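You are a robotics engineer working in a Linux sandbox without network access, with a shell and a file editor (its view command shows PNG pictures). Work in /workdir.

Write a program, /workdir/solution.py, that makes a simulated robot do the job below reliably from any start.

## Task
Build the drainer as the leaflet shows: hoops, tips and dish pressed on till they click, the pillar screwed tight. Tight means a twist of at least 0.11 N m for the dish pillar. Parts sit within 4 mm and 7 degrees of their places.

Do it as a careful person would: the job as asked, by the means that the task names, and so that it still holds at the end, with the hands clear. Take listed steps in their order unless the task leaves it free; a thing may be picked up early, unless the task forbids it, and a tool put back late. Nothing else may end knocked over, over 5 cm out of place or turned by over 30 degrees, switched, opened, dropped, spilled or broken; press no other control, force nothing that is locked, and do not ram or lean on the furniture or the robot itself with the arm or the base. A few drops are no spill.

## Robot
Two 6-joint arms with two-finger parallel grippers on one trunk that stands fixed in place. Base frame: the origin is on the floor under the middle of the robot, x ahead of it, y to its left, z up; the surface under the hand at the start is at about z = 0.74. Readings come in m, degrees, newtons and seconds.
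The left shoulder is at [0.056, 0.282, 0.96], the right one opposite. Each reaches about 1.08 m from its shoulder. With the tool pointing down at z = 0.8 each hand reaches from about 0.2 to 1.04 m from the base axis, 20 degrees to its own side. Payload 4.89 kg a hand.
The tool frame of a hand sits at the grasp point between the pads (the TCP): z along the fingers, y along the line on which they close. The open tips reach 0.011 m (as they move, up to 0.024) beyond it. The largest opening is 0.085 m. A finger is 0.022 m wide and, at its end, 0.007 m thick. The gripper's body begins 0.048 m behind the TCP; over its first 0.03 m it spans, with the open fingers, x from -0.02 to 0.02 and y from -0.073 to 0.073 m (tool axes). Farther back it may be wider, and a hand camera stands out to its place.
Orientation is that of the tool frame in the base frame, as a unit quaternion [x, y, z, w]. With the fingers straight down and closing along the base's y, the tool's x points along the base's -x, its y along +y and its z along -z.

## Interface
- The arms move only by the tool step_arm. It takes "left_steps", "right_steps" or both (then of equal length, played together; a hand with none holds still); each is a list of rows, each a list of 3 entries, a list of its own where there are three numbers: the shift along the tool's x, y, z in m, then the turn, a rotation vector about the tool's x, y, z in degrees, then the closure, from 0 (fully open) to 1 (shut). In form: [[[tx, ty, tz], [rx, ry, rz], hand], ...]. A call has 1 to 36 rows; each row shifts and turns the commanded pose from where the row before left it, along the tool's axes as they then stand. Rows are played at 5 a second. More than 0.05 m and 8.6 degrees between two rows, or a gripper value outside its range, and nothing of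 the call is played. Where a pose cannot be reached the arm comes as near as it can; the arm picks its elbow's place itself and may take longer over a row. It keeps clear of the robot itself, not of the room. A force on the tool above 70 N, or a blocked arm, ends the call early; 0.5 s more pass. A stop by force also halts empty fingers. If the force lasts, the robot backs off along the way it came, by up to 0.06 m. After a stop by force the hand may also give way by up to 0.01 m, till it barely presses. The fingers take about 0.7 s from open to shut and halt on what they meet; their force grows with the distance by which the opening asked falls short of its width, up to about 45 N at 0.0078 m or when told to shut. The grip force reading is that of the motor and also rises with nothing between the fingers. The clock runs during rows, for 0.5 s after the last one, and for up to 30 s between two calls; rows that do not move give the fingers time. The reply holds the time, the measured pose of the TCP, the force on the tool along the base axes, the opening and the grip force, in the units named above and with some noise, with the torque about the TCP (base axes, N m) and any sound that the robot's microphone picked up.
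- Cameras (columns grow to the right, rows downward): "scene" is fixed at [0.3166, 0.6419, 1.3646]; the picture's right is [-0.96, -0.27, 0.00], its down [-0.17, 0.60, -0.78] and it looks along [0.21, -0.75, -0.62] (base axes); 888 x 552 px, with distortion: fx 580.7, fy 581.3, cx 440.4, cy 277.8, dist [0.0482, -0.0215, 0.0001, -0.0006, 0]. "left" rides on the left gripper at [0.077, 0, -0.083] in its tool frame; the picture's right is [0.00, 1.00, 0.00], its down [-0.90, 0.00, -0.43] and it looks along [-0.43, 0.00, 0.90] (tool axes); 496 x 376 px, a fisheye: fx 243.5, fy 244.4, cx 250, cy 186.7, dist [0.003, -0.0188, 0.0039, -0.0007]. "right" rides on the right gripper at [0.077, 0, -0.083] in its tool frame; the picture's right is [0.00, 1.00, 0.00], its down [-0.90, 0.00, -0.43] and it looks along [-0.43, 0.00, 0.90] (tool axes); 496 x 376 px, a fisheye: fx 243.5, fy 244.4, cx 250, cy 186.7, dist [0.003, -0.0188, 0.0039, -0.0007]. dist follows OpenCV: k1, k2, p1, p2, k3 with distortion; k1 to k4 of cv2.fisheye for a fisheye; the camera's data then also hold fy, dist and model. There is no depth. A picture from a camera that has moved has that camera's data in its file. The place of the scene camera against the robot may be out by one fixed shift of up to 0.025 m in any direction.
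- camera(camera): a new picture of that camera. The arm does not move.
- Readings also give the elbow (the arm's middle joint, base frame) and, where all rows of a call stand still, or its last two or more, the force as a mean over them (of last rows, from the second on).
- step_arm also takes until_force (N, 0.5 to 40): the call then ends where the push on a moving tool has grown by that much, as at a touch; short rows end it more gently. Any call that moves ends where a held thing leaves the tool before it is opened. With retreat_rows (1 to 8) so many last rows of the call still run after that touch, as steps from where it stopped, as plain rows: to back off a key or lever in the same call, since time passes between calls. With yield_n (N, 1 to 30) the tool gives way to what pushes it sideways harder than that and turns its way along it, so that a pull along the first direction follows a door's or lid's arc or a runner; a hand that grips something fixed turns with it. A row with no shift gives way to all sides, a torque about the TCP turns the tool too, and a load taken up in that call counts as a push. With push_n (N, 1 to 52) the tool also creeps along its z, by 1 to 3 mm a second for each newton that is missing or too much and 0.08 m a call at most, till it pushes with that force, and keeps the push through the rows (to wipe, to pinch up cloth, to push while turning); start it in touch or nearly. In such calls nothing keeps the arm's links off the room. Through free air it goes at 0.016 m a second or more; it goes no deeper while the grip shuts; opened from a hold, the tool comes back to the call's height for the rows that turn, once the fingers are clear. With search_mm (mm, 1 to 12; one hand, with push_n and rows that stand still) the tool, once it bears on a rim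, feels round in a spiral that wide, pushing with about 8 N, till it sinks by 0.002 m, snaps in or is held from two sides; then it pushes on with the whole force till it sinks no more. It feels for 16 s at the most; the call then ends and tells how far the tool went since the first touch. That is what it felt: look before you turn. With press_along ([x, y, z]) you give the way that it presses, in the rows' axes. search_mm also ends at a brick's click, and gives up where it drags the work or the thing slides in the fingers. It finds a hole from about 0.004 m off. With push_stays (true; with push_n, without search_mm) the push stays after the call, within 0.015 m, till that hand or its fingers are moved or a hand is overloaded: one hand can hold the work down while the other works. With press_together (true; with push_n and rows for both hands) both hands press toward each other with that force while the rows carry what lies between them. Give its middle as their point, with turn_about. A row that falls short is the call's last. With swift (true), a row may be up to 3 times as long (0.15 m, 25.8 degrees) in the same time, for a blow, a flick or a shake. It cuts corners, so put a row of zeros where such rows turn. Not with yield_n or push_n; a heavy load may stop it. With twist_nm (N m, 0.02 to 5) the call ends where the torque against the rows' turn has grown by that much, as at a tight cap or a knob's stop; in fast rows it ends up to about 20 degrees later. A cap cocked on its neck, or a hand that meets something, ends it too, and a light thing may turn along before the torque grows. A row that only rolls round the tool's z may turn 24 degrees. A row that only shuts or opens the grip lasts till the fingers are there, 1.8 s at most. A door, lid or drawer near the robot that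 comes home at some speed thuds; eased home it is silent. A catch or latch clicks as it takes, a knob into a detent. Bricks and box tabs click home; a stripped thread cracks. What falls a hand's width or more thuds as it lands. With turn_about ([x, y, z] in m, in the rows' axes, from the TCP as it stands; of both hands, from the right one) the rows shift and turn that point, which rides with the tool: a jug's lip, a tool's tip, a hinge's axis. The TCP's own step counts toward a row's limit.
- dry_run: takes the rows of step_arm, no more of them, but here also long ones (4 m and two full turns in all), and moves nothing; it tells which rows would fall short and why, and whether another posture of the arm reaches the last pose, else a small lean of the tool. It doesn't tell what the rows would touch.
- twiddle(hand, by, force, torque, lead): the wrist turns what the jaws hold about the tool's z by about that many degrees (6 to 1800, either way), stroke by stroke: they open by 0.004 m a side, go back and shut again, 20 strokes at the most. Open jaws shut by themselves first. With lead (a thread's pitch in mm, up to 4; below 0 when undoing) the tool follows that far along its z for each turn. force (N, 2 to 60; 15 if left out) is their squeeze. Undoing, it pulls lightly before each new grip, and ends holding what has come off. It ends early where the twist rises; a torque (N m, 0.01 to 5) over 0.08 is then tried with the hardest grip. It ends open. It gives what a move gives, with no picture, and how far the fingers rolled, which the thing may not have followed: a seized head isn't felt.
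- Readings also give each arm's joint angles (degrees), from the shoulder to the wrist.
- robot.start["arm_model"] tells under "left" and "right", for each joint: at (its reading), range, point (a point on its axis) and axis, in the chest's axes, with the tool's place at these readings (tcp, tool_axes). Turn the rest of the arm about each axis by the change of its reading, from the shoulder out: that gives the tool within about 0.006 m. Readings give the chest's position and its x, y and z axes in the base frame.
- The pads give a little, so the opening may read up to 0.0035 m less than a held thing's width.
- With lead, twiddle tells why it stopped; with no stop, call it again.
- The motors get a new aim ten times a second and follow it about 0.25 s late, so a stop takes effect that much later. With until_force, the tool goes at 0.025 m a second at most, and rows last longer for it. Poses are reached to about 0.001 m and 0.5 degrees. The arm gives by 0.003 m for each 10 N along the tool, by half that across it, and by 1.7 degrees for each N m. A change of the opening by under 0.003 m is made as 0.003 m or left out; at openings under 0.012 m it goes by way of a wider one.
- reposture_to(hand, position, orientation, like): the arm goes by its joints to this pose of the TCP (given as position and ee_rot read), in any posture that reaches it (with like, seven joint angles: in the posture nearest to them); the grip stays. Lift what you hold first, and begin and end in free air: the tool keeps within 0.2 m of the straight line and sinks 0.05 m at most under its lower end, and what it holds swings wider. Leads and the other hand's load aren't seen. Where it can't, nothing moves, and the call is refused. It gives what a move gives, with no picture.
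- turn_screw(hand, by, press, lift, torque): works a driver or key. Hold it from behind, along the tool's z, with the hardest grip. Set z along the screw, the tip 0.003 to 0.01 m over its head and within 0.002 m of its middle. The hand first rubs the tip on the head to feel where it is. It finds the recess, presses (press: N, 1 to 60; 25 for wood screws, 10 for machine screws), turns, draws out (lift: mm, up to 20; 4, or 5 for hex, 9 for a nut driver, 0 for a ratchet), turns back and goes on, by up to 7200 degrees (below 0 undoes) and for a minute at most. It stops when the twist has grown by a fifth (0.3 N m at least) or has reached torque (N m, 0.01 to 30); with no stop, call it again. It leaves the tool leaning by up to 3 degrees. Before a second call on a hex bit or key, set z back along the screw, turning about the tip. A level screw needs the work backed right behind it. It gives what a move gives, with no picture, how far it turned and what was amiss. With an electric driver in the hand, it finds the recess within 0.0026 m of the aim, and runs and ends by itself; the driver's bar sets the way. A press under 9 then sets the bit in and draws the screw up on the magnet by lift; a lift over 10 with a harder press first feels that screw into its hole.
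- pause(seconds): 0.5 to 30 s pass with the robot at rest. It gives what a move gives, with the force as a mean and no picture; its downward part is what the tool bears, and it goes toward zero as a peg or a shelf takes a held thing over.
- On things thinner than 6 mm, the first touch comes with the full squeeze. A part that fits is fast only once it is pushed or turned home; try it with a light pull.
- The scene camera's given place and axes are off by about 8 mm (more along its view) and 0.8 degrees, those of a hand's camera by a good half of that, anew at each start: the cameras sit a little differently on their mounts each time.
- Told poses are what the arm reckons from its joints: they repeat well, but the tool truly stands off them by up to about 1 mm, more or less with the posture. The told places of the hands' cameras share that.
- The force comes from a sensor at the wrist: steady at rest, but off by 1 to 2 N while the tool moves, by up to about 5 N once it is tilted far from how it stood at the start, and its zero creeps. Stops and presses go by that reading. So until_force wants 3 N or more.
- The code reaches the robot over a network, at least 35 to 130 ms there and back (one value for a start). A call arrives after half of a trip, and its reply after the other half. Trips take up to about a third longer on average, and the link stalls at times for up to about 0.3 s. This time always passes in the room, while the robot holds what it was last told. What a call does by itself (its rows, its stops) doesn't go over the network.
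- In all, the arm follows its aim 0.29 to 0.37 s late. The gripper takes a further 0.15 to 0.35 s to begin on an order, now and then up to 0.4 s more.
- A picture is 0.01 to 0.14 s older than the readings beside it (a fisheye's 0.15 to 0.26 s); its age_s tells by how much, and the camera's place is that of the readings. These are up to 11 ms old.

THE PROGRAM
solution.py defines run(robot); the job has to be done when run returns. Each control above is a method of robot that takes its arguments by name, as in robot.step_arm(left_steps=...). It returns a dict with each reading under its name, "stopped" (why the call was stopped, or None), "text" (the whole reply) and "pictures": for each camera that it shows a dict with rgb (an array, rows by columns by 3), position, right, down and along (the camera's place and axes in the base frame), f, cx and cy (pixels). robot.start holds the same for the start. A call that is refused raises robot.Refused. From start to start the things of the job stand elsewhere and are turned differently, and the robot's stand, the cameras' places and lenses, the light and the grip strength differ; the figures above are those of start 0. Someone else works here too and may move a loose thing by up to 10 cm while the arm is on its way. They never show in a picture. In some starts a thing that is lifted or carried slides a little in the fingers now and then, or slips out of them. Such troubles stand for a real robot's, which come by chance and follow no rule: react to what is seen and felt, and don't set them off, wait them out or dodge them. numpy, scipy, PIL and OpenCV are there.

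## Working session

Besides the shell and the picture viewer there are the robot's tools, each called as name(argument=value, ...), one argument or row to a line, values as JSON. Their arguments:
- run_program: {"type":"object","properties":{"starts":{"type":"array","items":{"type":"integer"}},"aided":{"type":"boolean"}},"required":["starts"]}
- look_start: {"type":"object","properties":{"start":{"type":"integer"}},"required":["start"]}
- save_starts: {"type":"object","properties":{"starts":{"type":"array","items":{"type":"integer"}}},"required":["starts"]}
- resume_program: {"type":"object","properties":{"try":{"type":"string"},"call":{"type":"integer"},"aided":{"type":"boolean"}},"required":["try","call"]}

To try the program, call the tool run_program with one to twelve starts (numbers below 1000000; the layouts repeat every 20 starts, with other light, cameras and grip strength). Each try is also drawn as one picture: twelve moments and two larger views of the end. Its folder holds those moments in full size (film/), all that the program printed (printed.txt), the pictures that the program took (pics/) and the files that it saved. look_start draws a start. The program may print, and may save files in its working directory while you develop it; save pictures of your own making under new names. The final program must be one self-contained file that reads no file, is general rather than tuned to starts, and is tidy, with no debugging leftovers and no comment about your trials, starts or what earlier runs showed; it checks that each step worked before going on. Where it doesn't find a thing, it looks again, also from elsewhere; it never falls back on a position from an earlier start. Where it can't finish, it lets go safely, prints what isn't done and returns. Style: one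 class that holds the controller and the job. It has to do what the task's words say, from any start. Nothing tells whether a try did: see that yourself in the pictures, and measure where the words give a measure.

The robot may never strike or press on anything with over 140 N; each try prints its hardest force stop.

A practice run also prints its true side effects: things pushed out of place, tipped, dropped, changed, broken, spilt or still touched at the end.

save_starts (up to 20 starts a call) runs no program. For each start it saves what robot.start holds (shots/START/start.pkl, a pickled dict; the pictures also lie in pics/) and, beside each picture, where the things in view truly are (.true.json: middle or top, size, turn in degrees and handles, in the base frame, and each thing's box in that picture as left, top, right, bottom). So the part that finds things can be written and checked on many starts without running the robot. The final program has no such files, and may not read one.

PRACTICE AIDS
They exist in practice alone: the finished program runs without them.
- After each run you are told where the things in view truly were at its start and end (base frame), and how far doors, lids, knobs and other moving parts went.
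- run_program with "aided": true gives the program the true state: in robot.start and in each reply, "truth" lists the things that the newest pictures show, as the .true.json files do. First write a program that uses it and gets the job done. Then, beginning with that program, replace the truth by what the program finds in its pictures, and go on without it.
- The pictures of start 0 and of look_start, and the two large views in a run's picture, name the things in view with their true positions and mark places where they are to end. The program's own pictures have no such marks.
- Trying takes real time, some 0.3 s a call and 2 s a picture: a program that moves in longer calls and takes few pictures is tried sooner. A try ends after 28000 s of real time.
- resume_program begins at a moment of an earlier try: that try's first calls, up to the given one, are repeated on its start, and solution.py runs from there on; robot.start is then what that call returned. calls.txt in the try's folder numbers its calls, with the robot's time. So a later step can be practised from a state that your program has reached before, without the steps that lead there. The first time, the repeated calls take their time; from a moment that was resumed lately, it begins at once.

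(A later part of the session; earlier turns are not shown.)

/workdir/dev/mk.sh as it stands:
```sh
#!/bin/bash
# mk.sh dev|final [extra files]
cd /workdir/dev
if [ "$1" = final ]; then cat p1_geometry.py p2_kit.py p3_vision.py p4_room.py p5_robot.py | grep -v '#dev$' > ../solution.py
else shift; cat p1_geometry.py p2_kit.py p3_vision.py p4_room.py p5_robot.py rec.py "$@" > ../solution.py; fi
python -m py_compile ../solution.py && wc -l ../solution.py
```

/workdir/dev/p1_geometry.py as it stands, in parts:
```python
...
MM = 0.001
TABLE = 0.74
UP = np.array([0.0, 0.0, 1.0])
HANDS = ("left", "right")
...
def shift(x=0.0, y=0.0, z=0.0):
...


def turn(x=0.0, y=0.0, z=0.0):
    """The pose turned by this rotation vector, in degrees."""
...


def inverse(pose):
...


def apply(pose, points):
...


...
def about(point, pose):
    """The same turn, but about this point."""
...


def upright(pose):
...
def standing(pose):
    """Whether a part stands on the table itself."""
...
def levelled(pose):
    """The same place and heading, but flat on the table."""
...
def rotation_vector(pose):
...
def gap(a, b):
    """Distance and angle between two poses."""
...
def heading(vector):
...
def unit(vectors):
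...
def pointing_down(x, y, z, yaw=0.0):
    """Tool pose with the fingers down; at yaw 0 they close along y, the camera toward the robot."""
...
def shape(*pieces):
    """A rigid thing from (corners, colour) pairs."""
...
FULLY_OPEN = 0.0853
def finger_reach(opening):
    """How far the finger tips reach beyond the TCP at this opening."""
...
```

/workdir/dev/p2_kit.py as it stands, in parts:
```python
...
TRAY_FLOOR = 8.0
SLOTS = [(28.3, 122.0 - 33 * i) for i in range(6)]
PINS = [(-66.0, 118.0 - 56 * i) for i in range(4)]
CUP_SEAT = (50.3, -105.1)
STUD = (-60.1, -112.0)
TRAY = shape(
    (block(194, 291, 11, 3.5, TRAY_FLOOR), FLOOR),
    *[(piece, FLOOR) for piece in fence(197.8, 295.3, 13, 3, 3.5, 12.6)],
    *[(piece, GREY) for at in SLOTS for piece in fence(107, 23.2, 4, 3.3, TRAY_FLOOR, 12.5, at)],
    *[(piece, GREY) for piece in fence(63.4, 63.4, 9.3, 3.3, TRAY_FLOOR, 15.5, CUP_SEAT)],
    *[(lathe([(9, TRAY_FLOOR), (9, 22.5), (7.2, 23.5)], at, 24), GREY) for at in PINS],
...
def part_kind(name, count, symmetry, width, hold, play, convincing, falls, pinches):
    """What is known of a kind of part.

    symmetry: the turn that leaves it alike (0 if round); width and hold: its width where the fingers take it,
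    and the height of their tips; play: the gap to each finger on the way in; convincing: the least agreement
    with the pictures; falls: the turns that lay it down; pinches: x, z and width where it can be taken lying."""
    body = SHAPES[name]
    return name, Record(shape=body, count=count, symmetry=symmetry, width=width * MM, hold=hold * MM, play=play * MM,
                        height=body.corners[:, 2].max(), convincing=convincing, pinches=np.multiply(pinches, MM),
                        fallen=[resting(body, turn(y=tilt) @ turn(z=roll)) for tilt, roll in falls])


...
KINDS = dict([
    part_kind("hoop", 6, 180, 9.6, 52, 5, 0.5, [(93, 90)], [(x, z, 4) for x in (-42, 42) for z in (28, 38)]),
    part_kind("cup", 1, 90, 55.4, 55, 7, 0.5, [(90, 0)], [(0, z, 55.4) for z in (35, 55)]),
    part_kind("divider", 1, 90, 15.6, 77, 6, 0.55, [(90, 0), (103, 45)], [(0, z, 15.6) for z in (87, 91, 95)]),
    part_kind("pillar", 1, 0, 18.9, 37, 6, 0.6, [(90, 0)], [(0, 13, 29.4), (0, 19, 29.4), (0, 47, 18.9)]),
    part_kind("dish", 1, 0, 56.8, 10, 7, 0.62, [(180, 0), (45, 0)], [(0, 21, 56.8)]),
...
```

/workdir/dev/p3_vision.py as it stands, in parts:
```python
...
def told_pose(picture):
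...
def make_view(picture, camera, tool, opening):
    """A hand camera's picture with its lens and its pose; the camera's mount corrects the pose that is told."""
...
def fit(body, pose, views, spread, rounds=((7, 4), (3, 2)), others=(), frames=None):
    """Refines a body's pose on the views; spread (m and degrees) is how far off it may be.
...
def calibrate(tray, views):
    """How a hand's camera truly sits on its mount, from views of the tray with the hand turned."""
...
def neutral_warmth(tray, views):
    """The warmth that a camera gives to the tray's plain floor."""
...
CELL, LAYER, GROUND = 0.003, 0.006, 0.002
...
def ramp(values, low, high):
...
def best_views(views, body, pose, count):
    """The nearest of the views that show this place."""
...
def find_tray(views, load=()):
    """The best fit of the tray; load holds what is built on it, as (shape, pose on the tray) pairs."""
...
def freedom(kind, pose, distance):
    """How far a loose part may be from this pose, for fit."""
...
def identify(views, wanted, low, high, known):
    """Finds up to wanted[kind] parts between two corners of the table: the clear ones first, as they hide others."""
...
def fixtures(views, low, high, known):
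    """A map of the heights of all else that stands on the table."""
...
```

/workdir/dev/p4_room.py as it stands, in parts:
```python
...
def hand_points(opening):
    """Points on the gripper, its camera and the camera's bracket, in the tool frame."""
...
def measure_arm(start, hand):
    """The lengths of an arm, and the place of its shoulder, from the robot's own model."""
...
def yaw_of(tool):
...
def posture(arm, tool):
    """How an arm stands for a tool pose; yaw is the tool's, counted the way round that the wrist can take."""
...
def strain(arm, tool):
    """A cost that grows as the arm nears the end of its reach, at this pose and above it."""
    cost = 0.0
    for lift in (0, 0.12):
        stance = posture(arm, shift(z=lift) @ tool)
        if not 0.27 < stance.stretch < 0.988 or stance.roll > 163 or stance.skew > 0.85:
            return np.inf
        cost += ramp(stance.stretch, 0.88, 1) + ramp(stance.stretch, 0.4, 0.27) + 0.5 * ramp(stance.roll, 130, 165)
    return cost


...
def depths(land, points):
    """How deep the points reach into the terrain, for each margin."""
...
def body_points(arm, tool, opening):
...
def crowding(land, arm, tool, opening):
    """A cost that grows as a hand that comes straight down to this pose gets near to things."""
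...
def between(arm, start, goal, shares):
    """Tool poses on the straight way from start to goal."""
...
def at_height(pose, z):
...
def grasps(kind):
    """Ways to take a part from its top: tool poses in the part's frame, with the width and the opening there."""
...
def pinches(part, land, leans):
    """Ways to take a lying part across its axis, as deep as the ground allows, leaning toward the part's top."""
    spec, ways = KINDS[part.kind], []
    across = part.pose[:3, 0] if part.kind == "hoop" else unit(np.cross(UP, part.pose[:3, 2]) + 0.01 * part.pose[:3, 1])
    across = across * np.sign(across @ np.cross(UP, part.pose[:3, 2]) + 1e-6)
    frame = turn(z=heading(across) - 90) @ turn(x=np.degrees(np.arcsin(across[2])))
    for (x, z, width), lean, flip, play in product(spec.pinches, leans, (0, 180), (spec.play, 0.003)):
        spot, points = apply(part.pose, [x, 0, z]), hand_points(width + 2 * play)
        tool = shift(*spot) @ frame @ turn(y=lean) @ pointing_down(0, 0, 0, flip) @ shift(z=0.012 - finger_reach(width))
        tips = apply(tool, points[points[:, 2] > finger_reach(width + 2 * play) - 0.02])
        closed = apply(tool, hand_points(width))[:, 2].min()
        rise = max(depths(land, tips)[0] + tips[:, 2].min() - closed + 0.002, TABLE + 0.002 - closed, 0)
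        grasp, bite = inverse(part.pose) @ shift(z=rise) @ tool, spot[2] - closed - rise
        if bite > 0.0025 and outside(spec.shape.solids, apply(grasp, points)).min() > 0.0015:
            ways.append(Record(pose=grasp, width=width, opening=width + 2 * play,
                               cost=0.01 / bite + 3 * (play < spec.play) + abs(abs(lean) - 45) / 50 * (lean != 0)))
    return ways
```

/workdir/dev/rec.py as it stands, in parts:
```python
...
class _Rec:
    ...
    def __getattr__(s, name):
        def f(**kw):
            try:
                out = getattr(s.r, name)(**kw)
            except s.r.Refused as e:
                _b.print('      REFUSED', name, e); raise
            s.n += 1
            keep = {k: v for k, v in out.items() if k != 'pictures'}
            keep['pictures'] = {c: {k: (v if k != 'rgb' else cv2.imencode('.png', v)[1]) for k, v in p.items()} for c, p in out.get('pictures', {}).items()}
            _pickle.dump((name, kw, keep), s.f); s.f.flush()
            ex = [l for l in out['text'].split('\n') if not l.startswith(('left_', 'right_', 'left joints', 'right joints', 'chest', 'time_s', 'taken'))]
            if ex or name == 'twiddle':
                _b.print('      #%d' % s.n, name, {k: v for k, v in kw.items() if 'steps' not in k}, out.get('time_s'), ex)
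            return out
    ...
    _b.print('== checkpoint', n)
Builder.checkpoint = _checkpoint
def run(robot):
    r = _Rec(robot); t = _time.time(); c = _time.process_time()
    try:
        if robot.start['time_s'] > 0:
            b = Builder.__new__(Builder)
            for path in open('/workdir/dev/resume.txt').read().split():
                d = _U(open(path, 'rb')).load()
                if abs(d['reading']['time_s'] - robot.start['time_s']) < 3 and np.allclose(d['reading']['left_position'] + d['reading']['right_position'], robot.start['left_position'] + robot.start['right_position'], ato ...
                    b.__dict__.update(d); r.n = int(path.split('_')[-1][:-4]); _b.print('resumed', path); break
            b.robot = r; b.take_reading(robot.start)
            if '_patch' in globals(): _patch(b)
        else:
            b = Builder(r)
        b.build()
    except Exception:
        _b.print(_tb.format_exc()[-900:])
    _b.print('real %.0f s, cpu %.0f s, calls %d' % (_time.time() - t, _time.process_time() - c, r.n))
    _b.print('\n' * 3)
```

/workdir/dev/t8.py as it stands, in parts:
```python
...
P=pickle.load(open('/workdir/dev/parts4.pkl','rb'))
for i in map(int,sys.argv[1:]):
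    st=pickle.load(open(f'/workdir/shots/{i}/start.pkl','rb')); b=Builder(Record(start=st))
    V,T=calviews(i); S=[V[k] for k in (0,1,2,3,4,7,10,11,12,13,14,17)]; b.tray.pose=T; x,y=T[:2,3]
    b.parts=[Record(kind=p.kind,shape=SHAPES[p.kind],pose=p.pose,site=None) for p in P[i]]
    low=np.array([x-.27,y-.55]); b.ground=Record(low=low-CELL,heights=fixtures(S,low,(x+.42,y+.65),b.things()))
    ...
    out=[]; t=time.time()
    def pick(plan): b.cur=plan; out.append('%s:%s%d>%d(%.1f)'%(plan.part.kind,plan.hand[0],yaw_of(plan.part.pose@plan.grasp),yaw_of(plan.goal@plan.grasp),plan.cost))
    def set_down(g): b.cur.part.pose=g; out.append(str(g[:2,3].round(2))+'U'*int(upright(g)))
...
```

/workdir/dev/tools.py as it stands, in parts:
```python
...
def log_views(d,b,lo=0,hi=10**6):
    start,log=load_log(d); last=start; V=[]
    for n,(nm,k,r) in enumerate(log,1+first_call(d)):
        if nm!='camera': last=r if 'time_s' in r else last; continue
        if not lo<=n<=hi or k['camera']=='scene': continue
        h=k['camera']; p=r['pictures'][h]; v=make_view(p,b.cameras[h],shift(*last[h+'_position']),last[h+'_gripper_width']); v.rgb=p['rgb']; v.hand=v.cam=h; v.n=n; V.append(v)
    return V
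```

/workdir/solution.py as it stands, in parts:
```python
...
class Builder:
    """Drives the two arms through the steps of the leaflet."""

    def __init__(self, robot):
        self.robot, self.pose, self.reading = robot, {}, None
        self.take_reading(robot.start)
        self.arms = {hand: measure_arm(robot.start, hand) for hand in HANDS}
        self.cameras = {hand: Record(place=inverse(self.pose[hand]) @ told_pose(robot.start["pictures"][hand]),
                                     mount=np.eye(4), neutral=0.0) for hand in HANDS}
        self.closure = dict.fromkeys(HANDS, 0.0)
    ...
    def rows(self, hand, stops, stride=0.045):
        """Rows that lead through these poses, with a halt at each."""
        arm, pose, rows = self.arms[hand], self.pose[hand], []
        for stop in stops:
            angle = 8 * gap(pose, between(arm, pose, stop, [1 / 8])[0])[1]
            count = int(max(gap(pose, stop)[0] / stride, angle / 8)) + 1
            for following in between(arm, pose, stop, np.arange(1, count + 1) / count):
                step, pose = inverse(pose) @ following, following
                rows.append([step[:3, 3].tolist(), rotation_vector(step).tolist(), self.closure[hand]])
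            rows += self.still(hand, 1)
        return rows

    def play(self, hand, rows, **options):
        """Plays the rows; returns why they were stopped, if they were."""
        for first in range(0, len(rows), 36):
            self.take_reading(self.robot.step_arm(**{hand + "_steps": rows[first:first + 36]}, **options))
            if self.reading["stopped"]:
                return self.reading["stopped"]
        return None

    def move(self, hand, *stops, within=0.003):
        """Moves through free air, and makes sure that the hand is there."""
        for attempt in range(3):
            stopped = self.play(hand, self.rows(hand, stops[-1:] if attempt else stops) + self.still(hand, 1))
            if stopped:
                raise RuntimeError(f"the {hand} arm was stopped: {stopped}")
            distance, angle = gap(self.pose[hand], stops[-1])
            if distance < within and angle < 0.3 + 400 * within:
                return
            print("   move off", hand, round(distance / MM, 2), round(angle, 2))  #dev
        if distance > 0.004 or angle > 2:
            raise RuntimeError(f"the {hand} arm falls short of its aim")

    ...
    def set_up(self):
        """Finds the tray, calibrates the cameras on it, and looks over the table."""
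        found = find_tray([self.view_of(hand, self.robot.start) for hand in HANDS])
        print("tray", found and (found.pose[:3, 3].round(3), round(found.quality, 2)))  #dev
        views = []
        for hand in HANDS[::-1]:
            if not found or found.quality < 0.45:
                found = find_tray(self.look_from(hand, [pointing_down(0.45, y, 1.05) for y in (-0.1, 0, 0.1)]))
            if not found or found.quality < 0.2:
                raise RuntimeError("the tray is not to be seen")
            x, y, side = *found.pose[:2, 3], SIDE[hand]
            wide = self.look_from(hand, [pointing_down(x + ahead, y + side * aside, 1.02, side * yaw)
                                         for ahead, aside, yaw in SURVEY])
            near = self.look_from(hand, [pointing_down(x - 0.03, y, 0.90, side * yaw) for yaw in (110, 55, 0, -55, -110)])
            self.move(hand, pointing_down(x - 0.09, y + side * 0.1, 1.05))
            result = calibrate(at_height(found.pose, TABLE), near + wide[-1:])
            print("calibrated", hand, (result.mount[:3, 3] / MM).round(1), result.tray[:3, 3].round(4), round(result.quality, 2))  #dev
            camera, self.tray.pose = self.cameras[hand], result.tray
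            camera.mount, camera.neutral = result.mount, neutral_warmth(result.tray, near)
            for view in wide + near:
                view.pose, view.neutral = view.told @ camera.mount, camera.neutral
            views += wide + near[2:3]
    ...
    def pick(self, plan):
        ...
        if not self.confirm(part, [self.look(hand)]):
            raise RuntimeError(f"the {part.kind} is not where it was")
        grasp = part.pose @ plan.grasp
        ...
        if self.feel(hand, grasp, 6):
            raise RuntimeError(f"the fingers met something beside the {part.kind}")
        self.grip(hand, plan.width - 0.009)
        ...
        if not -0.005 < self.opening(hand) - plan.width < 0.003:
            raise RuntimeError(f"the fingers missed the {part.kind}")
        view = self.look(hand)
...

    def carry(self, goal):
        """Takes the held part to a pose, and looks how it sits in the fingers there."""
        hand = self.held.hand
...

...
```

```bash
cd /workdir/dev; python - <<'E'
s=open('p2_kit.py').read()
s=s.replace("(103, 45)","(101.5, 45)")
open('p2_kit.py','w').write(s)
s=open('p4_room.py').read()
s=s.replace('''    across = part.pose[:3, 0] if part.kind == "hoop" else unit(np.cross(UP, part.pose[:3, 2]) + 0.01 * part.pose[:3, 1])
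    across = across * np.sign(across @ np.cross(UP, part.pose[:3, 2]) + 1e-6)
''','''    across = unit(np.cross(UP, part.pose[:3, 2])) if abs(part.pose[2, 2]) < 0.95 else part.pose[:3, 1]
    if part.kind == "hoop":
        across = np.copysign(1, across @ part.pose[:3, 0]) * part.pose[:3, 0]
''')
s=s.replace('''            ways.append(Record(pose=grasp, width=width, opening=width + 2 * play,
                               cost=0.01 / bite + 3 * (play < spec.play) + abs(abs(lean) - 45) / 50 * (lean != 0)))
    return ways''','''            ways.append(Record(pose=grasp, width=width, opening=width + 2 * play,
                               cost=0.01 / bite + 3 * (play < spec.play)))
    return sorted(ways, key=lambda way: way.cost)''')
s=s.replace('''    cost = 0.0
    for lift in (0, 0.12):''','''    cost = 4 * ramp(tool[2, 2], -0.75, -0.3)
    for lift in (0, 0.12):''')
open('p4_room.py','w').write(s)
E
cat > p5_robot.py <<'E'


# ---------------------------------------------------------------- the robot and its job

SIDE = {"left": 1, "right": -1}
SURVEY = [(-0.19, 0.40, 0), (0.02, 0.44, 0), (0.08, 0.30, -90), (0.08, 0.10, 90), (-0.19, 0.12, 0)]
SEARCH = [(ahead, aside) for ahead in (-0.17, 0.1) for aside in (-0.3, -0.1, 0.1, 0.3)]
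ABOVE_PARTS = TABLE + 0.105
CLICKING = ("hoop", "dish", "tip")
TIGHT = 0.16
MOST_MISHAPS = 30


class Builder:
    """Drives the two arms through the steps of the leaflet."""

    def __init__(self, robot):
        self.robot, self.pose, self.reading, self.clicked = robot, {}, None, False
        self.take_reading(robot.start)
        self.arms = {hand: measure_arm(robot.start, hand) for hand in HANDS}
        self.cameras = {hand: Record(place=inverse(self.pose[hand]) @ told_pose(robot.start["pictures"][hand]),
                                     mount=np.eye(4), neutral=0.0) for hand in HANDS}
        self.closure, self.hand = dict.fromkeys(HANDS, 0.0), "left"
        self.tray = Record(kind="tray", shape=TRAY, pose=None)
        self.parts, self.ground, self.held, self.mishap = [], None, None, None
        self.sites = self.list_sites()

    def list_sites(self):
        """The places to fill, in the leaflet's order.

        A part meets its host at the height entry over its seat, and has found its way in below the height within."""
        tray = Record(part=self.tray)

        def site(kind, host, at, height, entry, within):
            return Record(kind=kind, host=host, pose=shift(*np.multiply([*at, height], MM)),
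                          entry=entry * MM, within=within * MM, part=None)

        hoops = [site("hoop", tray, at, TRAY_FLOOR, 6, 3.3) for at in SLOTS[::-1]]
        cup, pillar = site("cup", tray, CUP_SEAT, TRAY_FLOOR, 10, 3), site("pillar", tray, STUD, TRAY_FLOOR, 12.4, 8.5)
        pegs = [site("peg", tray, at, TRAY_FLOOR, 16, 3) for at in PINS[::-1]]
        return [*hoops, cup, site("divider", cup, (0, 0), 3.5, 76, 3.5), pillar, site("dish", pillar, (0, 0), 54, 10.5, 4),
                *pegs, *[site("tip", peg, (0, 0), 84.5, 10, 4.5) for peg in pegs]]

    # ------------------------------------------------------------ moving

    def take_reading(self, reply):
        self.reading = reply
        self.clicked |= any(sound in str(reply.get("heard")) for sound in ("snap", "click"))
        for hand in HANDS:
            self.pose[hand] = shift(*reply[hand + "_position"])
            self.pose[hand][:3, :3] = Rotation.from_quat(reply[hand + "_ee_rot"]).as_matrix()

    @property
    def tool(self):
        """The pose of the hand in use."""
        return self.pose[self.hand]

    @property
    def opening(self):
        return self.reading[self.hand + "_gripper_width"]

    def still(self, count):
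        return [[[0, 0, 0], [0, 0, 0], self.closure[self.hand]]] * count

    def rows(self, stops, stride):
        """Rows that lead through these poses, with a halt at each."""
        arm, pose, rows = self.arms[self.hand], self.tool, []
        for stop in stops:
            angle = 8 * gap(pose, between(arm, pose, stop, [1 / 8])[0])[1]
            count = int(max(gap(pose, stop)[0] / stride, angle / 8)) + 1
            for following in between(arm, pose, stop, np.arange(1, count + 1) / count):
                step, pose = inverse(pose) @ following, following
                rows.append([step[:3, 3].tolist(), rotation_vector(step).tolist(), self.closure[self.hand]])
            rows += self.still(1)
        return rows

    def play(self, rows, **options):
        """Plays the rows; returns why they were stopped, if they were."""
        for first in range(0, len(rows), 36):
            self.take_reading(self.robot.step_arm(**{self.hand + "_steps": rows[first:first + 36]}, **options))
            stopped = self.reading["stopped"]
            if self.held and ("left the tool" in str(stopped) or self.opening < self.held.width - 0.006):
                held, self.held = self.held, None
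                held.part.pose = self.tool @ held.pose
                raise RuntimeError(f"the {held.part.kind} slipped out of the fingers")
            if stopped:
                return stopped
        return None

    def move(self, *stops, within=0.002):
        """Moves through free air, and makes sure that the hand is there."""
        for attempt in range(3):
            stopped = self.play(self.rows(stops[-1:] if attempt else stops, 0.03 if self.held else 0.045) + self.still(1))
            if stopped:
                raise RuntimeError(f"the {self.hand} arm was stopped: {stopped}")
            distance, angle = gap(self.tool, stops[-1])
            if distance < within and angle < 0.5 + 400 * within:
                return
            print("   move off", round(distance / MM, 2), round(angle, 2))  #dev
        if distance > 0.004 or angle > 2:
            raise RuntimeError(f"the {self.hand} arm falls short of its aim")

    def headroom(self, land, pose, opening):
        """The least height at which the hand, in this pose and with what it holds, clears the terrain."""
        points = body_points(self.arms[self.hand], pose, opening)
        if self.held:
            points = np.vstack([points, apply(pose @ self.held.pose, self.held.part.shape.edges[:, :3])])
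        return pose[2, 3] + max(depths(land, points)[-1] + 0.02, -1 if self.held else ABOVE_PARTS - points[:, 2].min())

    def travel(self, goal, opening=None):
        """Goes up, across and down to a pose, high enough to clear everything."""
        start, height = self.tool, max(self.tool[2, 3], goal[2, 3])
        if self.ground:
            land, widest = self.terrain(self.held and self.held.part), max(self.opening, opening or 0)
            way = between(self.arms[self.hand], start, goal, np.linspace(0, 1, 40))
            height = max(height, min(max(self.headroom(land, pose, widest) for pose in way), 1.05))
        stops = [at_height(pose, height) for pose in (start, goal) if height - pose[2, 3] > 0.002]
        if opening is not None:
            if height - start[2, 3] > 0.002:
                self.move(stops.pop(0), within=0.01)
            self.closure[self.hand] = 1 - min(opening, FULLY_OPEN) / FULLY_OPEN
        self.move(*stops, goal, within=0.004)

    def feel(self, stops, force):
        """Moves slowly through the poses; tells whether a push of this force ended it. It leaves no load on the hand."""
        if self.play(self.rows(stops, 0.005 if force < 10 else 0.003), until_force=force):
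            return True
        lag = (self.tool - stops[-1])[:3, 3]
        if np.linalg.norm(lag) > 0.0015:
            self.play(self.rows([shift(*lag) @ self.tool], 0.01))
        return False

    def push(self, force):
        """Pushes straight down with a force."""
        return self.feel([shift(z=-0.006 - 0.0005 * force) @ self.tool], force)

    def grip(self, opening):
        self.closure[self.hand] = float(np.clip(1 - opening / FULLY_OPEN, 0, 1))
        self.play(self.still(1))

    def parked(self, hand):
        return gap(self.pose[hand], self.parking(hand))[0] < 0.02

    def parking(self, hand):
        return pointing_down(0.40, SIDE[hand] * 0.58, 1.05)

    def use(self, hand):
        """Takes the other hand out of the way."""
        self.hand = HANDS[hand == "left"]
        if not self.parked(self.hand):
            self.travel(self.parking(self.hand), FULLY_OPEN)
        self.hand = hand

    # ------------------------------------------------------------ looking

    def view_of(self, hand, reply):
        return make_view(reply["pictures"][hand], self.cameras[hand], self.pose[hand], self.reading[hand + "_gripper_width"])

    def look(self):
        view = self.view_of(self.hand, self.robot.camera(camera=self.hand))
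        self.pose[self.hand] = view.tool
        return view

    def look_from(self, hand, poses):
        """Views from those of the poses that this hand reaches, or from higher up where things are in the way."""
        self.use(hand)
        views, land = [], self.ground and self.terrain()
        for pose in poses:
            if land:
                pose = at_height(pose, max(pose[2, 3], min(self.headroom(land, pose, FULLY_OPEN), 1.05)))
            if strain(self.arms[hand], shift(z=-0.1) @ pose) < np.inf:
                self.travel(pose, FULLY_OPEN)
                views.append(self.look())
        return views

    def look_round(self, place):
        """Views of a place on the table from five sides."""
        hand = self.hand if abs(place[1]) < 0.15 else HANDS[int(place[1] < 0)]
        ahead = heading(place - self.arms[hand].base[:2])
        way = np.copysign(1, ahead - yaw_of(self.pose[hand]))
        return self.look_from(hand, [shift(*place, 0.93) @ turn(z=ahead + way * yaw) @ pointing_down(-0.04, 0, 0)
                                     for yaw in (-136, -68, 0, 68, 136)])

    def things(self, *without):
        return [(thing.shape, thing.pose) for thing in [self.tray, *self.parts]
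                if not any(thing is other for other in without)]

    def terrain(self, *without):
        return terrain(self.ground, self.things(*without))

    def missing(self):
        counts = {kind: spec.count - sum(part.kind == kind for part in self.parts) for kind, spec in KINDS.items()}
        return {kind: count for kind, count in counts.items() if count}

    def set_up(self):
        """Finds the tray, calibrates the cameras on it, and looks over the table."""
        found = find_tray([self.view_of(hand, self.robot.start) for hand in HANDS])
        print("tray", found and (found.pose[:3, 3].round(3), round(found.quality, 2)))  #dev
        views = []
        for hand in HANDS[::-1]:
            if not found or found.quality < 0.45:
                found = find_tray(self.look_from(hand, [pointing_down(0.45, y, 1.05) for y in (-0.1, 0, 0.1)]))
            if not found or found.quality < 0.2:
                raise RuntimeError("the tray is not to be seen")
            x, y, side = *found.pose[:2, 3], SIDE[hand]
            wide = self.look_from(hand, [pointing_down(x + ahead, y + side * aside, 1.02, side * yaw)
                                         for ahead, aside, yaw in SURVEY])
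            near = self.look_from(hand, [pointing_down(x - 0.03, y, 0.90, side * yaw) for yaw in (110, 55, 0, -55, -110)])
            self.move(pointing_down(x - 0.09, y + side * 0.1, 1.05), within=0.01)
            result = calibrate(levelled(found.pose), near + wide[-1:])
            print("calibrated", hand, (result.mount[:3, 3] / MM).round(1), result.tray[:3, 3].round(4), round(result.quality, 2))  #dev
            if result.quality < 0.4:
                raise RuntimeError("the tray is not seen well enough")
            camera, self.tray.pose = self.cameras[hand], result.tray
            camera.mount, camera.neutral = result.mount, neutral_warmth(result.tray, near)
            for view in wide + near:
                view.pose, view.neutral = view.told @ camera.mount, camera.neutral
            views += wide + near[2:3]
        middle = self.tray.pose[:2, 3]
        self.discover(views, middle + (-0.31, -0.42), middle + (0.33, 0.52))
        self.map_ground(views)
        if self.missing():
            self.search(middle)
            self.map_ground(views)

    def map_ground(self, views):
        low, places = self.tray.pose[:2, 3] - (0.27, 0.55), np.array([pose[:2, 3] for _, pose in self.things()])
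        self.ground = Record(low=low - CELL, heights=fixtures(views, low, low + (0.69, 1.2), self.things()),
                             used=(places.min(0), places.max(0)))

    def discover(self, views, low, high):
        """Adds the missing parts that the views show between two corners of the table."""
        for part in identify(views, self.missing(), low, high, self.things()):
            self.parts.append(Record(kind=part.kind, shape=KINDS[part.kind].shape, pose=part.pose, site=None, sure=False))
            print("  part", part.kind, part.pose[:3, 3].round(3), round(part.quality, 2), "tilt", round(np.degrees(np.arccos(part.pose[2, 2].clip(-1, 1)))))  #dev

    def look_again(self, place):
        """Finds out anew how the tray and the loose parts lie round a place."""
        views = self.look_round(place)
        if np.linalg.norm(self.tray.pose[:2, 3] - place) < 0.25 and not self.track_tray(views):
            found = find_tray(views, [(part.shape, inverse(self.tray.pose) @ part.pose) for part in self.parts if part.site])
            if found and found.quality > 0.4:
                self.put_tray(found.pose)
                self.track_tray(views)
        loose = [part for part in self.parts if not part.site and np.linalg.norm(part.pose[:2, 3] - place) < 0.2]
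        for part in loose:
            part.sure = self.confirm(part, best_views(views, part.shape, part.pose, 4))
        self.parts = [part for part in self.parts if part.sure or not any(part is other for other in loose)]
        self.discover(views, place - 0.2, place + 0.2)
        for part in self.parts:
            part.sure = np.linalg.norm(part.pose[:2, 3] - place) < 0.2

    def search(self, place):
        """Looks round a place, and then farther and farther from it till no part is missing."""
        others = sorted(self.tray.pose[:2, 3] + SEARCH, key=lambda other: np.linalg.norm(other - place))
        for spot in [place, *others]:
            print("search", spot.round(3), self.missing())  #dev
            self.look_again(spot)
            if not self.missing():
                return
            if getattr(self, "one_ring", False): break  #dev
        raise RuntimeError("not to be found: " + ", ".join(self.missing()))

    def confirm(self, part, views):
        """Refines where a loose part rests; tells whether it is there."""
        found = fit(part.shape, part.pose, views, freedom(part.kind, part.pose, 0.004), others=self.things(part))
        print("   confirm", part.kind, round(found.quality, 2), round(found.seen), ((found.pose - part.pose)[:3, 3] / MM).round(1))  #dev
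        if found.quality > KINDS[part.kind].convincing:
            part.pose = found.pose
        return found.quality > KINDS[part.kind].convincing

    def load(self):
        """What the hand holds, as a list of (shape, pose) pairs."""
        return [(self.held.part.shape, self.tool @ self.held.pose)] if self.held else []

    def put_tray(self, pose):
        change = levelled(pose) @ inverse(self.tray.pose)
        for thing in [self.tray] + [part for part in self.parts if part.site]:
            thing.pose = change @ thing.pose

    def track_tray(self, views):
        """Refines the tray's pose, and so that of the parts on it; tells whether the tray is there."""
        others = self.things(self.tray, self.held and self.held.part) + self.load()
        found = fit(TRAY, self.tray.pose, views, [0.003, 0.003, 0.001, 0.15, 0.15, 1], others=others)
        print("   tray", round(found.quality, 2), round(found.seen), found.seen and (found.step * ([1000] * 3 + [1] * 3)).round(2))  #dev
        if found.quality > 0.4:
            self.put_tray(found.pose)
        return found.quality > 0.4

    def track_held(self, view, spread):
        """Refines how the part sits in the fingers, where it may have slid or swung."""
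        held = self.held

        def attempt(start):
            return fit(held.part.shape, start, [view], spread, others=self.things(held.part), frames=[view.tool])

        found, pads = attempt(held.pose), (0, 0, finger_reach(held.width) - 0.01)
        print("   held", round(found.quality, 2), round(found.seen), found.seen and (found.step * ([1000] * 3 + [1] * 3)).round(2), self.opening)  #dev
        if found.quality < 0.7:
            slid = max((attempt(shift(x=ahead, z=down) @ about(pads, turn(y=swing)) @ held.pose)
                        for ahead in (-0.004, 0, 0.004) for down in (0, 0.004, 0.008) for swing in (-12, -6, 0, 6, 12)),
                       key=lambda other: other.quality)
            print("   slid?", round(slid.quality, 2), round(slid.seen), ((slid.pose - held.pose)[:3, 3] / MM).round(1), rotation_vector(slid.pose @ inverse(held.pose)).round(1))  #dev
            if slid.quality > max(found.quality + 0.25, 0.65):
                found = slid
        held.pose = found.pose

    # ------------------------------------------------------------ planning

    def plan(self, part, ways, goals, hands=HANDS):
        """The hand, the grasp and the goal that leave the most room; its cost is infinite if no hand reaches."""
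        land, best, costs = self.terrain(part), Record(part=part, cost=np.inf), {}

        def cost(hand, tool, opening):
            key = hand, opening, tool.round(4).tobytes()
            if key not in costs:
                costs[key] = strain(self.arms[hand], tool)
                if costs[key] < np.inf:
                    costs[key] += crowding(land, self.arms[hand], tool, opening)
            return costs[key]

        for hand, way in product(hands, ways):
            arm, start = self.arms[hand], part.pose @ way.pose
            first = 0.3 * self.parked(hand) + way.cost + abs(posture(arm, start).yaw) / 500
            first += 0 if self.held else cost(hand, start, way.opening)
            for goal in goals if first < best.cost else ():
                end = goal @ way.pose
                total = first + cost(hand, end, way.opening) + abs(posture(arm, end).yaw - posture(arm, start).yaw) / 400
                if total < best.cost:
                    best = Record(part=part, hand=hand, way=way, goal=goal, cost=total)
        return best

    def free_places(self, part, attitude):
        """Poses on the table with room all round, the nearer ones first."""
        land = self.terrain(part)
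        room = ndimage.distance_transform_edt(land.heights[..., 0] <= TABLE)[::10, ::10] * GROUND
        places = land.low + np.moveaxis(np.indices(room.shape), 0, -1) * 10 * GROUND
        low, high = self.ground.used
        room *= ((places > low + 0.02) & (places < high - 0.02)).all(-1)
        merit = np.minimum(room, 0.09) - 0.05 * np.linalg.norm(places - part.pose[:2, 3], axis=-1)
        spots = []
        for k in np.argsort(-merit, axis=None)[:np.count_nonzero(room > 0.6 * part.shape.radius + 0.022)]:
            place = places.reshape(-1, 2)[k]
            if len(spots) < 8 and all(np.linalg.norm(place - spot) > 0.045 for spot in spots):
                spots.append(place)
        return [shift(*spot, TABLE) @ turn(z=yaw) @ attitude for spot in spots for yaw in range(0, 360, 30)]

    def plan_to_stand(self, part):
        """How to stand a part on a free place, or else how to lay it where there is room for that."""
        land, spec = self.terrain(part), KINDS[part.kind]
        ways = grasps(part.kind) if part.pose[2, 2] > 0.6 else []
        ways += pinches(part, land, (0, 20, 30, 40, 50, 60)) if part.pose[2, 2] < 0.9 else []
        direct = self.plan(part, ways, self.free_places(part, np.eye(4)))
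        if direct.cost < 8 or part.pose[2, 2] > 0.6:
            return direct
        attitude = max((rest for rest in spec.fallen if rest[2, 2] > -0.5), key=lambda rest: rest[2, :3] @ part.pose[2, :3])
        lying = Record(kind=part.kind, pose=shift(z=TABLE) @ attitude)
        leaning = pinches(lying, Record(low=land.low, heights=np.zeros((1, 1, 1))), (40, 50))[:4]

        def hardship(goal):
            return min(strain(arm, goal @ way.pose) + crowding(land, arm, goal @ way.pose, way.opening)
                       for arm in self.arms.values() for way in leaning)

        aside = self.plan(part, ways, sorted(self.free_places(part, attitude), key=hardship)[:10])
        print("   direct", round(direct.cost, 1), "aside", round(aside.cost, 1))  #dev
        return aside if aside.cost + 4 < direct.cost else direct

    # ------------------------------------------------------------ handling

    def clear_of(self, part, tool, opening, least=0.0):
        """The tool pose drawn back along the fingers, and that pose raised above the part."""
        back = tool @ shift(z=-0.02)
        top = max(apply(part.pose, part.shape.corners)[:, 2].max() + 0.012, least)
        return back, shift(z=max(top - apply(back, hand_points(opening))[:, 2].min(), 0)) @ back

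    def pick(self, plan):
        part = plan.part
        if plan.cost == np.inf:
            raise RuntimeError(f"no hand can get at the {part.kind}")
        way = plan.way
        print("pick", part.kind, plan.hand, part.pose[:3, 3].round(3), "yaw", round(yaw_of(part.pose @ way.pose)), "to", round(yaw_of(plan.goal @ way.pose)), "lean", round(np.degrees(np.arccos(-(part.pose @ way.pose)[2, 2].clip(-1, 1)))), "cost", round(plan.cost, 1), "t", self.reading["time_s"])  #dev
        self.use(plan.hand)
        self.travel(self.clear_of(part, part.pose @ way.pose, way.opening, ABOVE_PARTS)[1], way.opening)
        sure, part.sure = part.sure, False
        if not self.confirm(part, [self.look()]) and not sure:
            raise RuntimeError(f"the {part.kind} is not where it was")
        grasp = part.pose @ way.pose
        back, above = self.clear_of(part, grasp, way.opening)
        if gap(self.tool, above)[0] > 0.012 or np.linalg.norm((self.tool - above)[:2, 3]) > 0.0015:
            self.move(above)
        if self.feel([back, grasp] if grasp[2, 2] > -0.99 else [grasp], 6) and gap(self.tool, grasp)[0] > 0.0025:
            raise RuntimeError(f"the fingers met something beside the {part.kind}")
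        self.grip(way.width - 0.009)
        if not -0.005 < self.opening - way.width < 0.003:
            self.grip(way.opening)
            raise RuntimeError(f"the fingers missed the {part.kind}")
        view = self.look()
        self.held = Record(part=part, pose=inverse(view.tool) @ part.pose, width=way.width, opening=way.opening)
        self.track_held(view, [0.0015, 0.001, 0.0005, 0.3, 0.3, 1.0])

    def carry(self, goal):
        """Takes the held part to a pose, and looks how it sits in the fingers there."""
        self.travel(goal @ inverse(self.held.pose))
        view = self.look()
        self.track_held(view, [0.0007, 0.0003, 0.0007, 0.3, 1.0, 0.3])
        return view

    def let_go(self):
        held, self.held = self.held, None
        held.part.pose = self.tool @ held.pose
        self.grip(held.opening)
        self.move(*self.clear_of(held.part, self.tool, held.opening)[upright(turn(y=180) @ self.tool):], within=0.003)

    def set_down(self, goal):
        part = self.held.part
        self.carry(shift(z=0.012) @ goal)
        self.feel([shift(z=-0.004) @ goal @ inverse(self.held.pose)], 3)
        self.let_go()
        part.pose = shift(*(part.pose - goal)[:2, 3]) @ goal

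    def seat(self, site, pose):
        """The pose of a part that is home at a site, turned as near to this pose as it fits."""
        seat, symmetry = site.host.part.pose @ site.pose, KINDS[site.kind].symmetry or 1
        return seat @ turn(z=symmetry * round(heading((inverse(seat) @ pose)[:3, 0]) / symmetry))

    def at_site(self, part, site):
        """Whether a part has found its way into a site."""
        seat = self.seat(site, part.pose)
        off = (part.pose - seat)[:3, 3]
        return np.linalg.norm(off[:2]) < 0.0025 and off[2] < site.within and gap(part.pose, seat)[1] < 6

    def bring(self, site, goal):
        """Carries the held part over its site and lowers it in."""
        part, host = self.held.part, site.host.part
        view = self.carry(shift(z=site.entry + 0.014) @ goal)
        if not self.track_tray([view]):
            raise RuntimeError("the tray is not where it was")
        if host.kind in ("cup", "peg"):
            found = fit(host.shape, host.pose, [view], [0.0005, 0.0005, 0, 0, 0, 1.0 * (host.kind == "cup")],
                        ((4, 2.5), (2, 2)), self.things(host, part) + self.load())
            print("   host", round(found.quality, 2), round(found.seen), found.seen and (found.step * ([1000] * 3 + [1] * 3)).round(2))  #dev
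            host.pose = found.pose
        home = self.seat(site, goal) @ inverse(self.held.pose)

        def height():
            print("   height", ((self.tool - home)[:3, 3] / MM).round(1), self.reading[self.hand + "_force"], self.clicked)  #dev
            return (self.tool - home)[2, 3]

        self.move(shift(z=site.entry + 0.004) @ home, within=0.0012)
        self.feel([shift(z=-0.003) @ home], 5)
        if height() > site.within:
            self.feel([shift(z=-0.008) @ home], 11)
            if height() > site.within and not self.clicked:
                self.play(self.still(5), push_n=10, search_mm=3)
                if height() > site.within and not self.clicked:
                    raise RuntimeError(f"the {part.kind} does not go in")

    def touch_top(self, part):
        """Sets the shut fingers on a part's middle; returns how far over the part's foot they meet it."""
        self.grip(0)
        top = shift(*part.pose[:3, 3]) @ pointing_down(0, 0, finger_reach(0), yaw_of(self.tool))
        self.move(shift(z=KINDS[part.kind].height + 0.012) @ top, within=0.0015)
        self.feel([top], 4)
        print("   touched", part.kind, round((self.tool - top)[2, 3] / MM, 1))  #dev
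        return (self.tool - top)[2, 3]

    def fasten(self, site):
        """Presses or screws the held part home as its kind asks, and lets go of it."""
        part, spec = self.held.part, KINDS[site.kind]
        if site.kind in CLICKING and not self.clicked:
            self.push(24)
            print("   pushed", self.clicked, self.reading[self.hand + "_force"])  #dev
        if site.kind == "pillar":
            self.screw()
        self.let_go()
        part.pose = self.seat(site, part.pose)
        if site.kind in CLICKING and not self.clicked:
            above = self.tool
            self.touch_top(part)
            for force in (32, 52):
                if not self.clicked:
                    self.play(self.still(8), push_n=force)
                    print("   pressed", force, self.clicked, round((self.tool[2, 3] - finger_reach(0) - part.pose[2, 3]) / MM, 1))  #dev
            self.move(at_height(self.tool, above[2, 3] + 0.01), within=0.003)
            if not self.clicked:
                raise RuntimeError(f"the {site.kind} did not click")
        if site.kind == "pillar":
            above = self.tool
            proud = self.touch_top(part) - spec.height
            self.move(at_height(self.tool, above[2, 3] + 0.01), within=0.003)
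            if abs(proud) > 0.003:
                raise RuntimeError("the pillar is not down on the tray")

    def screw(self):
        """Turns the pillar on till the twist shows that it is tight."""
        for _ in range(4):
            self.take_reading(self.robot.twiddle(hand=self.hand, by=1200, force=25, torque=TIGHT, lead=1.6))
            if "twist" in str(self.reading["stopped"]):
                return
        self.let_go()
        raise RuntimeError("the pillar does not get tight")

    # ------------------------------------------------------------ the job

    def on_tray(self, part):
        points = apply(inverse(self.tray.pose) @ part.pose, part.shape.corners)
        return (np.abs(points[:, :2]) < TRAY.corners[:, :2].max(0)).all(1).any()

    def next_step(self):
        """Fills the next site, or gets a part ready for it."""
        sites = [site for site in self.sites if not site.part]
        kind, loose = sites[0].kind, [part for part in self.parts if not part.site]
        landed = [(site, part) for site in sites if site.kind == kind for part in loose
                  if part.kind == kind and self.at_site(part, site)]
        strays = [part for part in loose if self.on_tray(part)]
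        ready = [part for part in loose if part.kind == kind and standing(part.pose)]
        if landed:
            site, part = landed[0]
            plan = self.plan(part, grasps(kind), [part.pose])
        elif strays or not ready:
            plan = min(map(self.plan_to_stand, strays or [part for part in loose if part.kind == kind]),
                       key=lambda plan: plan.cost)
            self.pick(plan)
            return self.set_down(plan.goal)
        else:
            site, seat = sites[0], sites[0].host.part.pose @ sites[0].pose
            goals = [seat @ turn(z=yaw) for yaw in range(0, 360, KINDS[kind].symmetry or 15)]
            plan = min((self.plan(part, grasps(kind), goals) for part in ready), key=lambda plan: plan.cost)
        self.pick(plan)
        self.clicked = False
        if not landed:
            self.bring(site, plan.goal)
        self.fasten(site)
        plan.part.site, site.part = site, plan.part
        view = self.look()  #dev
        self.track_tray([view])  #dev
        found = fit(plan.part.shape, plan.part.pose, [view], [0.0005, 0.0005, 0.003, 0.5, 0.5, 0.5], others=self.things(plan.part))  #dev
        print("   seated", round(found.quality, 2), round(found.seen), found.seen and (found.step * ([1000] * 3 + [1] * 3)).round(2))  #dev

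    def free_hand(self):
        """Draws the hand back from where it is, and stands what it holds on the table."""
        if not self.held:
            self.move(self.tool @ shift(z=-0.03), within=0.01)
            return
        part = self.held.part
        self.move(shift(z=0.03) @ self.tool, within=0.004)
        part.pose = self.tool @ self.held.pose
        way = Record(pose=inverse(self.held.pose), opening=self.held.opening, cost=0.0)
        plans = [self.plan(part, [way], self.free_places(part, attitude), [self.hand])
                 for attitude in [np.eye(4), *KINDS[part.kind].fallen]]
        plan = min(plans, key=lambda plan: plan.cost)
        if plan.cost == np.inf:
            raise RuntimeError(f"there is no place to put the {part.kind} down")
        self.set_down(plan.goal)

    def build(self):
        for _ in range(MOST_MISHAPS):
            try:
                if not self.ground:
                    self.set_up()
                if self.mishap is not None:
                    self.checkpoint()  #dev
                    self.free_hand()
                    self.search(self.mishap)
                    self.mishap = None
                while not all(site.part for site in self.sites):
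                    self.checkpoint()  #dev
                    self.next_step()
                break
            except (RuntimeError, self.robot.Refused) as mishap:
                print("Mishap:", mishap)
                if self.give_up(mishap): break  #dev
                if self.ground and self.mishap is None:
                    self.mishap = apply(self.tool, [0, 0, 0.03])[:2]
        for hand in HANDS:
            self.use(hand)
        for site in self.sites:
            if not site.part:
                print("Not done:", site.kind)


def run(robot):
    Builder(robot).build()
E
python - <<'E'
s=open('/workdir/dev/rec.py').read()
s=s.replace("Builder.checkpoint = _checkpoint","""Builder.checkpoint = _checkpoint
Builder.one_ring = True
def _give_up(self, mishap):
    self.n_mishaps = getattr(self, 'n_mishaps', 0) + 1
    return 'not to be found' in str(mishap) or self.n_mishaps > 7
Builder.give_up = _give_up""")
s=s.replace("""            if ex or name == 'twiddle':""","""            ex = [l[:90] for l in ex if 'as much as was asked' not in l]
            if ex or name == 'twiddle':""")
s=s.replace("""    _b.print('real %.0f s""","""    _b.print('END', ''.join(s.kind[0] for s in b.sites if s.part), 'mishaps', getattr(b, 'n_mishaps', 0))
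    _b.print('real %.0f s""")
open('/workdir/dev/rec.py','w').write(s)
s=open('/workdir/dev/t8.py').read()
s=s.replace("pose=p.pose,site=None)","pose=p.pose,site=None,sure=False)")
i=s.index("    def pick(plan)")
s=s[:i]+'''    def pick(plan): b.cur=plan; T=plan.part.pose@plan.way.pose; out.append('%s:%s%d>%d(%.1f)'%(plan.part.kind,plan.hand[0],yaw_of(T),yaw_of(plan.goal@plan.way.pose),plan.cost)+('L%d w%.0f/%.0f'%(np.degrees(np.arccos(-T[2,2].clip(-1,1))),plan.way.width*1e3,plan.way.opening*1e3) if not standing(plan.part.pose) else ''))
    def set_down(g): b.cur.part.pose=g; out.append(str(g[:2,3].round(2))+'U'*int(upright(g)))
    def bring(site,goal): b.cur.part.pose=goal
    b.pick,b.set_down,b.bring=pick,set_down,bring; b.fasten=lambda s:0; b.checkpoint=lambda:0; b.use=lambda h:0; b.look=lambda:V[0]; b.track_tray=lambda v:0
    _p=print; print=lambda *a,**k: _p(*a) if 'direct' in a[0] else 0
    while not all(s.part for s in b.sites) and len(out)<40: b.next_step()
    print=_p; print(i,round(time.time()-t,1),' '.join(out[8:] if '-a' not in sys.argv else out))
'''
s=s.replace("map(int,sys.argv[1:])","map(int,[a for a in sys.argv[1:] if a!='-a'])")
open('/workdir/dev/t8.py','w').write(s)
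E
cd /workdir; python dev/t8.py 1 3 4 7 8 10 13 18 2>&1 | cut -c1-420
```

```text
1 5.3 pillar:r84>89(2.0)L50 w29/41 [ 0.57 -0.28]U pillar:r0>0(0.0) dish:r0>0(0.0) peg:r90>89(0.2) peg:l59>59(0.1) peg:r59>59(0.1) peg:r59>59(0.4) tip:l0>0(1.6) tip:l0>0(1.6) tip:l-30>-30(2.1) tip:l105>104(2.3)
3 4.9 pillar:l-3>0(1.8)L50 w29/41 [0.51 0.26]U pillar:l0>0(0.0) dish:l0>0(0.0) peg:r90>90(0.2) peg:l-59>-59(0.1) peg:r-59>-59(0.2) peg:r59>60(0.3) tip:l0>0(1.6) tip:l0>0(1.6) tip:l15>15(1.7) tip:r45>45(1.7)
4 4.0 pillar:l-94>-90(7.6)L50 w29/41 [0.47 0.14]U pillar:r0>0(0.0) dish:l0>0(0.0) peg:r-90>-89(0.2) peg:r-59>-59(0.1) peg:r-59>-59(0.1) peg:r-59>-59(0.1) tip:l0>0(1.6) tip:l0>0(1.6) tip:r0>0(1.7) tip:l90>90(2.2)
7 4.4 pillar:l60>60(2.0)L39 w19/31 [0.4  0.01]U pillar:r0>0(0.0) dish:l30>29(0.2) peg:r90>89(0.2) peg:l59>59(0.1) peg:r59>59(0.1) peg:r59>59(0.1) tip:r0>0(1.6) tip:r0>0(1.8) tip:r0>0(2.0) tip:l-30>-30(2.1)
8 4.8 pillar:r95>90(2.5)L50 w19/31 [ 0.66 -0.22]U pillar:r0>0(0.0) dish:l-30>-30(0.1) peg:r90>89(0.2) peg:l59>59(0.1) peg:r59>59(0.1) peg:r59>59(0.1) tip:l0>0(1.6) tip:l0>0(1.6) tip:l0>0(1.6) tip:r0>0(3.0)
   direct 25.7 aside 1.0
10 5.4 pillar:r26>0(1.0)L0 w29/41 [0.55 0.23] pillar:l0>0(1.7)L39 w19/31 [0.66 0.23]U pillar:l0>0(0.0) dish:r15>15(0.0) peg:r90>90(0.2) peg:r-59>-59(0.1) peg:r-59>-59(0.1) peg:l59>60(0.9) tip:r0>0(1.6) tip:l0>0(1.6) tip:l15>15(2.1) tip:l15>15(2.1)
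13 4.9 pillar:l13>0(2.5)L39 w19/31 [0.68 0.33]U pillar:l0>0(0.0) dish:r-30>-29(0.1) peg:l-90>-89(0.2) peg:l-59>-59(0.1) peg:r59>60(0.1) peg:r-59>-59(0.1) tip:r0>0(1.6) tip:l0>0(1.6) tip:r0>0(1.6) tip:l59>60(3.1)
   direct 35.2 aside 9.3
18 6.4 pillar:r8>30(9.3)L0 w19/31 [ 0.47 -0.28] pillar:r30>30(1.8)L49 w29/41 [0.42 0.3 ]U pillar:r0>0(0.0) dish:l0>0(0.0) peg:r90>90(0.2) peg:r-59>-59(0.1) peg:l59>60(0.1) peg:r-59>-59(0.1) tip:l0>0(1.6) tip:r0>0(1.6) tip:l15>15(1.7) tip:l-15>-14(1.7)
```

```bash
cd /workdir/dev; python - <<'E'
s=open('p5_robot.py').read()
s=s.replace("self.parts, self.ground, self.held, self.mishap = [], None, None, None","self.parts, self.doubts, self.ground, self.held = [], [], None, None")
s=s.replace('''                held, self.held = self.held, None
                held.part.pose = self.tool @ held.pose
                raise''','''                held, self.held = self.held, None
                self.forget(held.part)
                raise''')
s=s.replace('''    def missing(self):''','''    def forget(self, part):
        self.parts = [other for other in self.parts if other is not part]

    def missing(self):''')
s=s.replace('''        loose = [part for part in self.parts if not part.site and np.linalg.norm(part.pose[:2, 3] - place) < 0.2]
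        for part in loose:
            part.sure = self.confirm(part, best_views(views, part.shape, part.pose, 4))
        self.parts = [part for part in self.parts if part.sure or not any(part is other for other in loose)]
''','''        for part in [part for part in self.parts if not part.site and np.linalg.norm(part.pose[:2, 3] - place) < 0.2]:
            if not self.confirm(part, best_views(views, part.shape, part.pose, 4)):
                self.forget(part)
''')
s=s.replace('raise RuntimeError("not to be found: "','raise LookupError("not to be found: "')
s=s.replace("if direct.cost < 8 or","if direct.cost < 5 or")
s=s.replace('''                total = first + cost(hand, end, way.opening) + abs(posture(arm, end).yaw - posture(arm, start).yaw) / 400
''','''                total = (first + cost(hand, end, way.opening) + np.linalg.norm((end - start)[:2, 3])
                         + abs(posture(arm, end).yaw - posture(arm, start).yaw) / 400)
''')
i=s.index("    def build(self):")
s=s[:i]+'''    def work(self):
        """Clears up after any mishap, and then goes on with the leaflet to its end."""
        if not self.ground:
            self.set_up()
        if self.doubts:
            self.checkpoint()  #dev
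            self.free_hand()
        while self.doubts:
            self.search(self.doubts[-1])
            self.doubts.pop()
        while not all(site.part for site in self.sites):
            self.checkpoint()  #dev
            self.next_step()

    def build(self):
        for _ in range(MOST_MISHAPS):
            try:
                self.work()
                break
            except LookupError as loss:
                print("Giving up:", loss)
                break
            except (RuntimeError, self.robot.Refused) as mishap:
                print("Mishap:", mishap)
                if self.give_up(mishap): break  #dev
                place = apply(self.tool, [0, 0, 0.03])[:2]
                if self.ground and all(np.linalg.norm(place - doubt) > 0.08 for doubt in self.doubts):
                    self.doubts.append(place)
        self.checkpoint()  #dev
        for hand in HANDS:
            self.use(hand)
        for site in self.sites:
            if not site.part:
                print("Not done:", site.kind)


def run(robot):
    Builder(robot).build()
'''
s=s.replace('''        for site in self.sites:
            if not site.part:
                print("Not done:", site.kind)
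''','''        undone = [site.kind for site in self.sites if not site.part]
        print("Not done: " + ", ".join(undone) if undone else "The drainer is built.")
''')
open('p5_robot.py','w').write(s)
E
cd /workdir; python dev/t8.py 4 18 2>&1 | cut -c1-220; dev/mk.sh dev
```

```text
   direct 7.8 aside 8.6
4 5.5 pillar:l-94>-90(7.8)L50 w29/41 [0.47 0.02]U pillar:l0>0(0.2) dish:l0>0(0.2) peg:r90>90(0.4) peg:r59>60(0.4) peg:r-59>-59(0.5) peg:r-59>-59(0.6) tip:l0>0(1.8) tip:l0>0(1.8) tip:r0>0(2.0) tip:l90>90(2.3)
   direct 35.3 aside 9.5
18 6.6 pillar:r8>30(9.5)L0 w19/31 [ 0.47 -0.28] pillar:r30>30(2.0)L49 w29/41 [ 0.7  -0.26]U pillar:r0>0(0.2) dish:l0>0(0.1) peg:r90>90(0.4) peg:r-59>-59(0.4) peg:l59>60(0.5) peg:r-59>-59(0.6) tip:l0>0(1.8) tip:l15>15(1.8
1446 ../solution.py
```

```bash
cd /workdir; sed -i "s/_b.print('real %.0f s, cpu %.0f s, calls %d' % (_time.time() - t, _time.process_time() - c, r.n))/_b.print('real %.0f s, cpu %.0f s, calls %d, %d MB' % (_time.time() - t, _time.process_time() - c, r.n, __import__('resource').getrusage(0).ru_maxrss \/\/ 1024))/; s/_b.print('\\\\n' \* 3)/_b.print('\\\\n' * 40)/" dev/rec.py; tail -4 dev/rec.py; dev/mk.sh dev; free -m
```

```text
        _b.print(_tb.format_exc()[-900:])
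    _b.print('END', ''.join(s.kind[0] for s in b.sites if s.part), 'mishaps', getattr(b, 'n_mishaps', 0))
    _b.print('real %.0f s, cpu %.0f s, calls %d, %d MB' % (_time.time() - t, _time.process_time() - c, r.n, __import__('resource').getrusage(0).ru_maxrss // 1024))
    _b.print('\n' * 40)
1446 ../solution.py
               total        used        free      shared  buff/cache   available
Mem:            3984         346        3498          13         360        3638
Swap:              0           0           0
```

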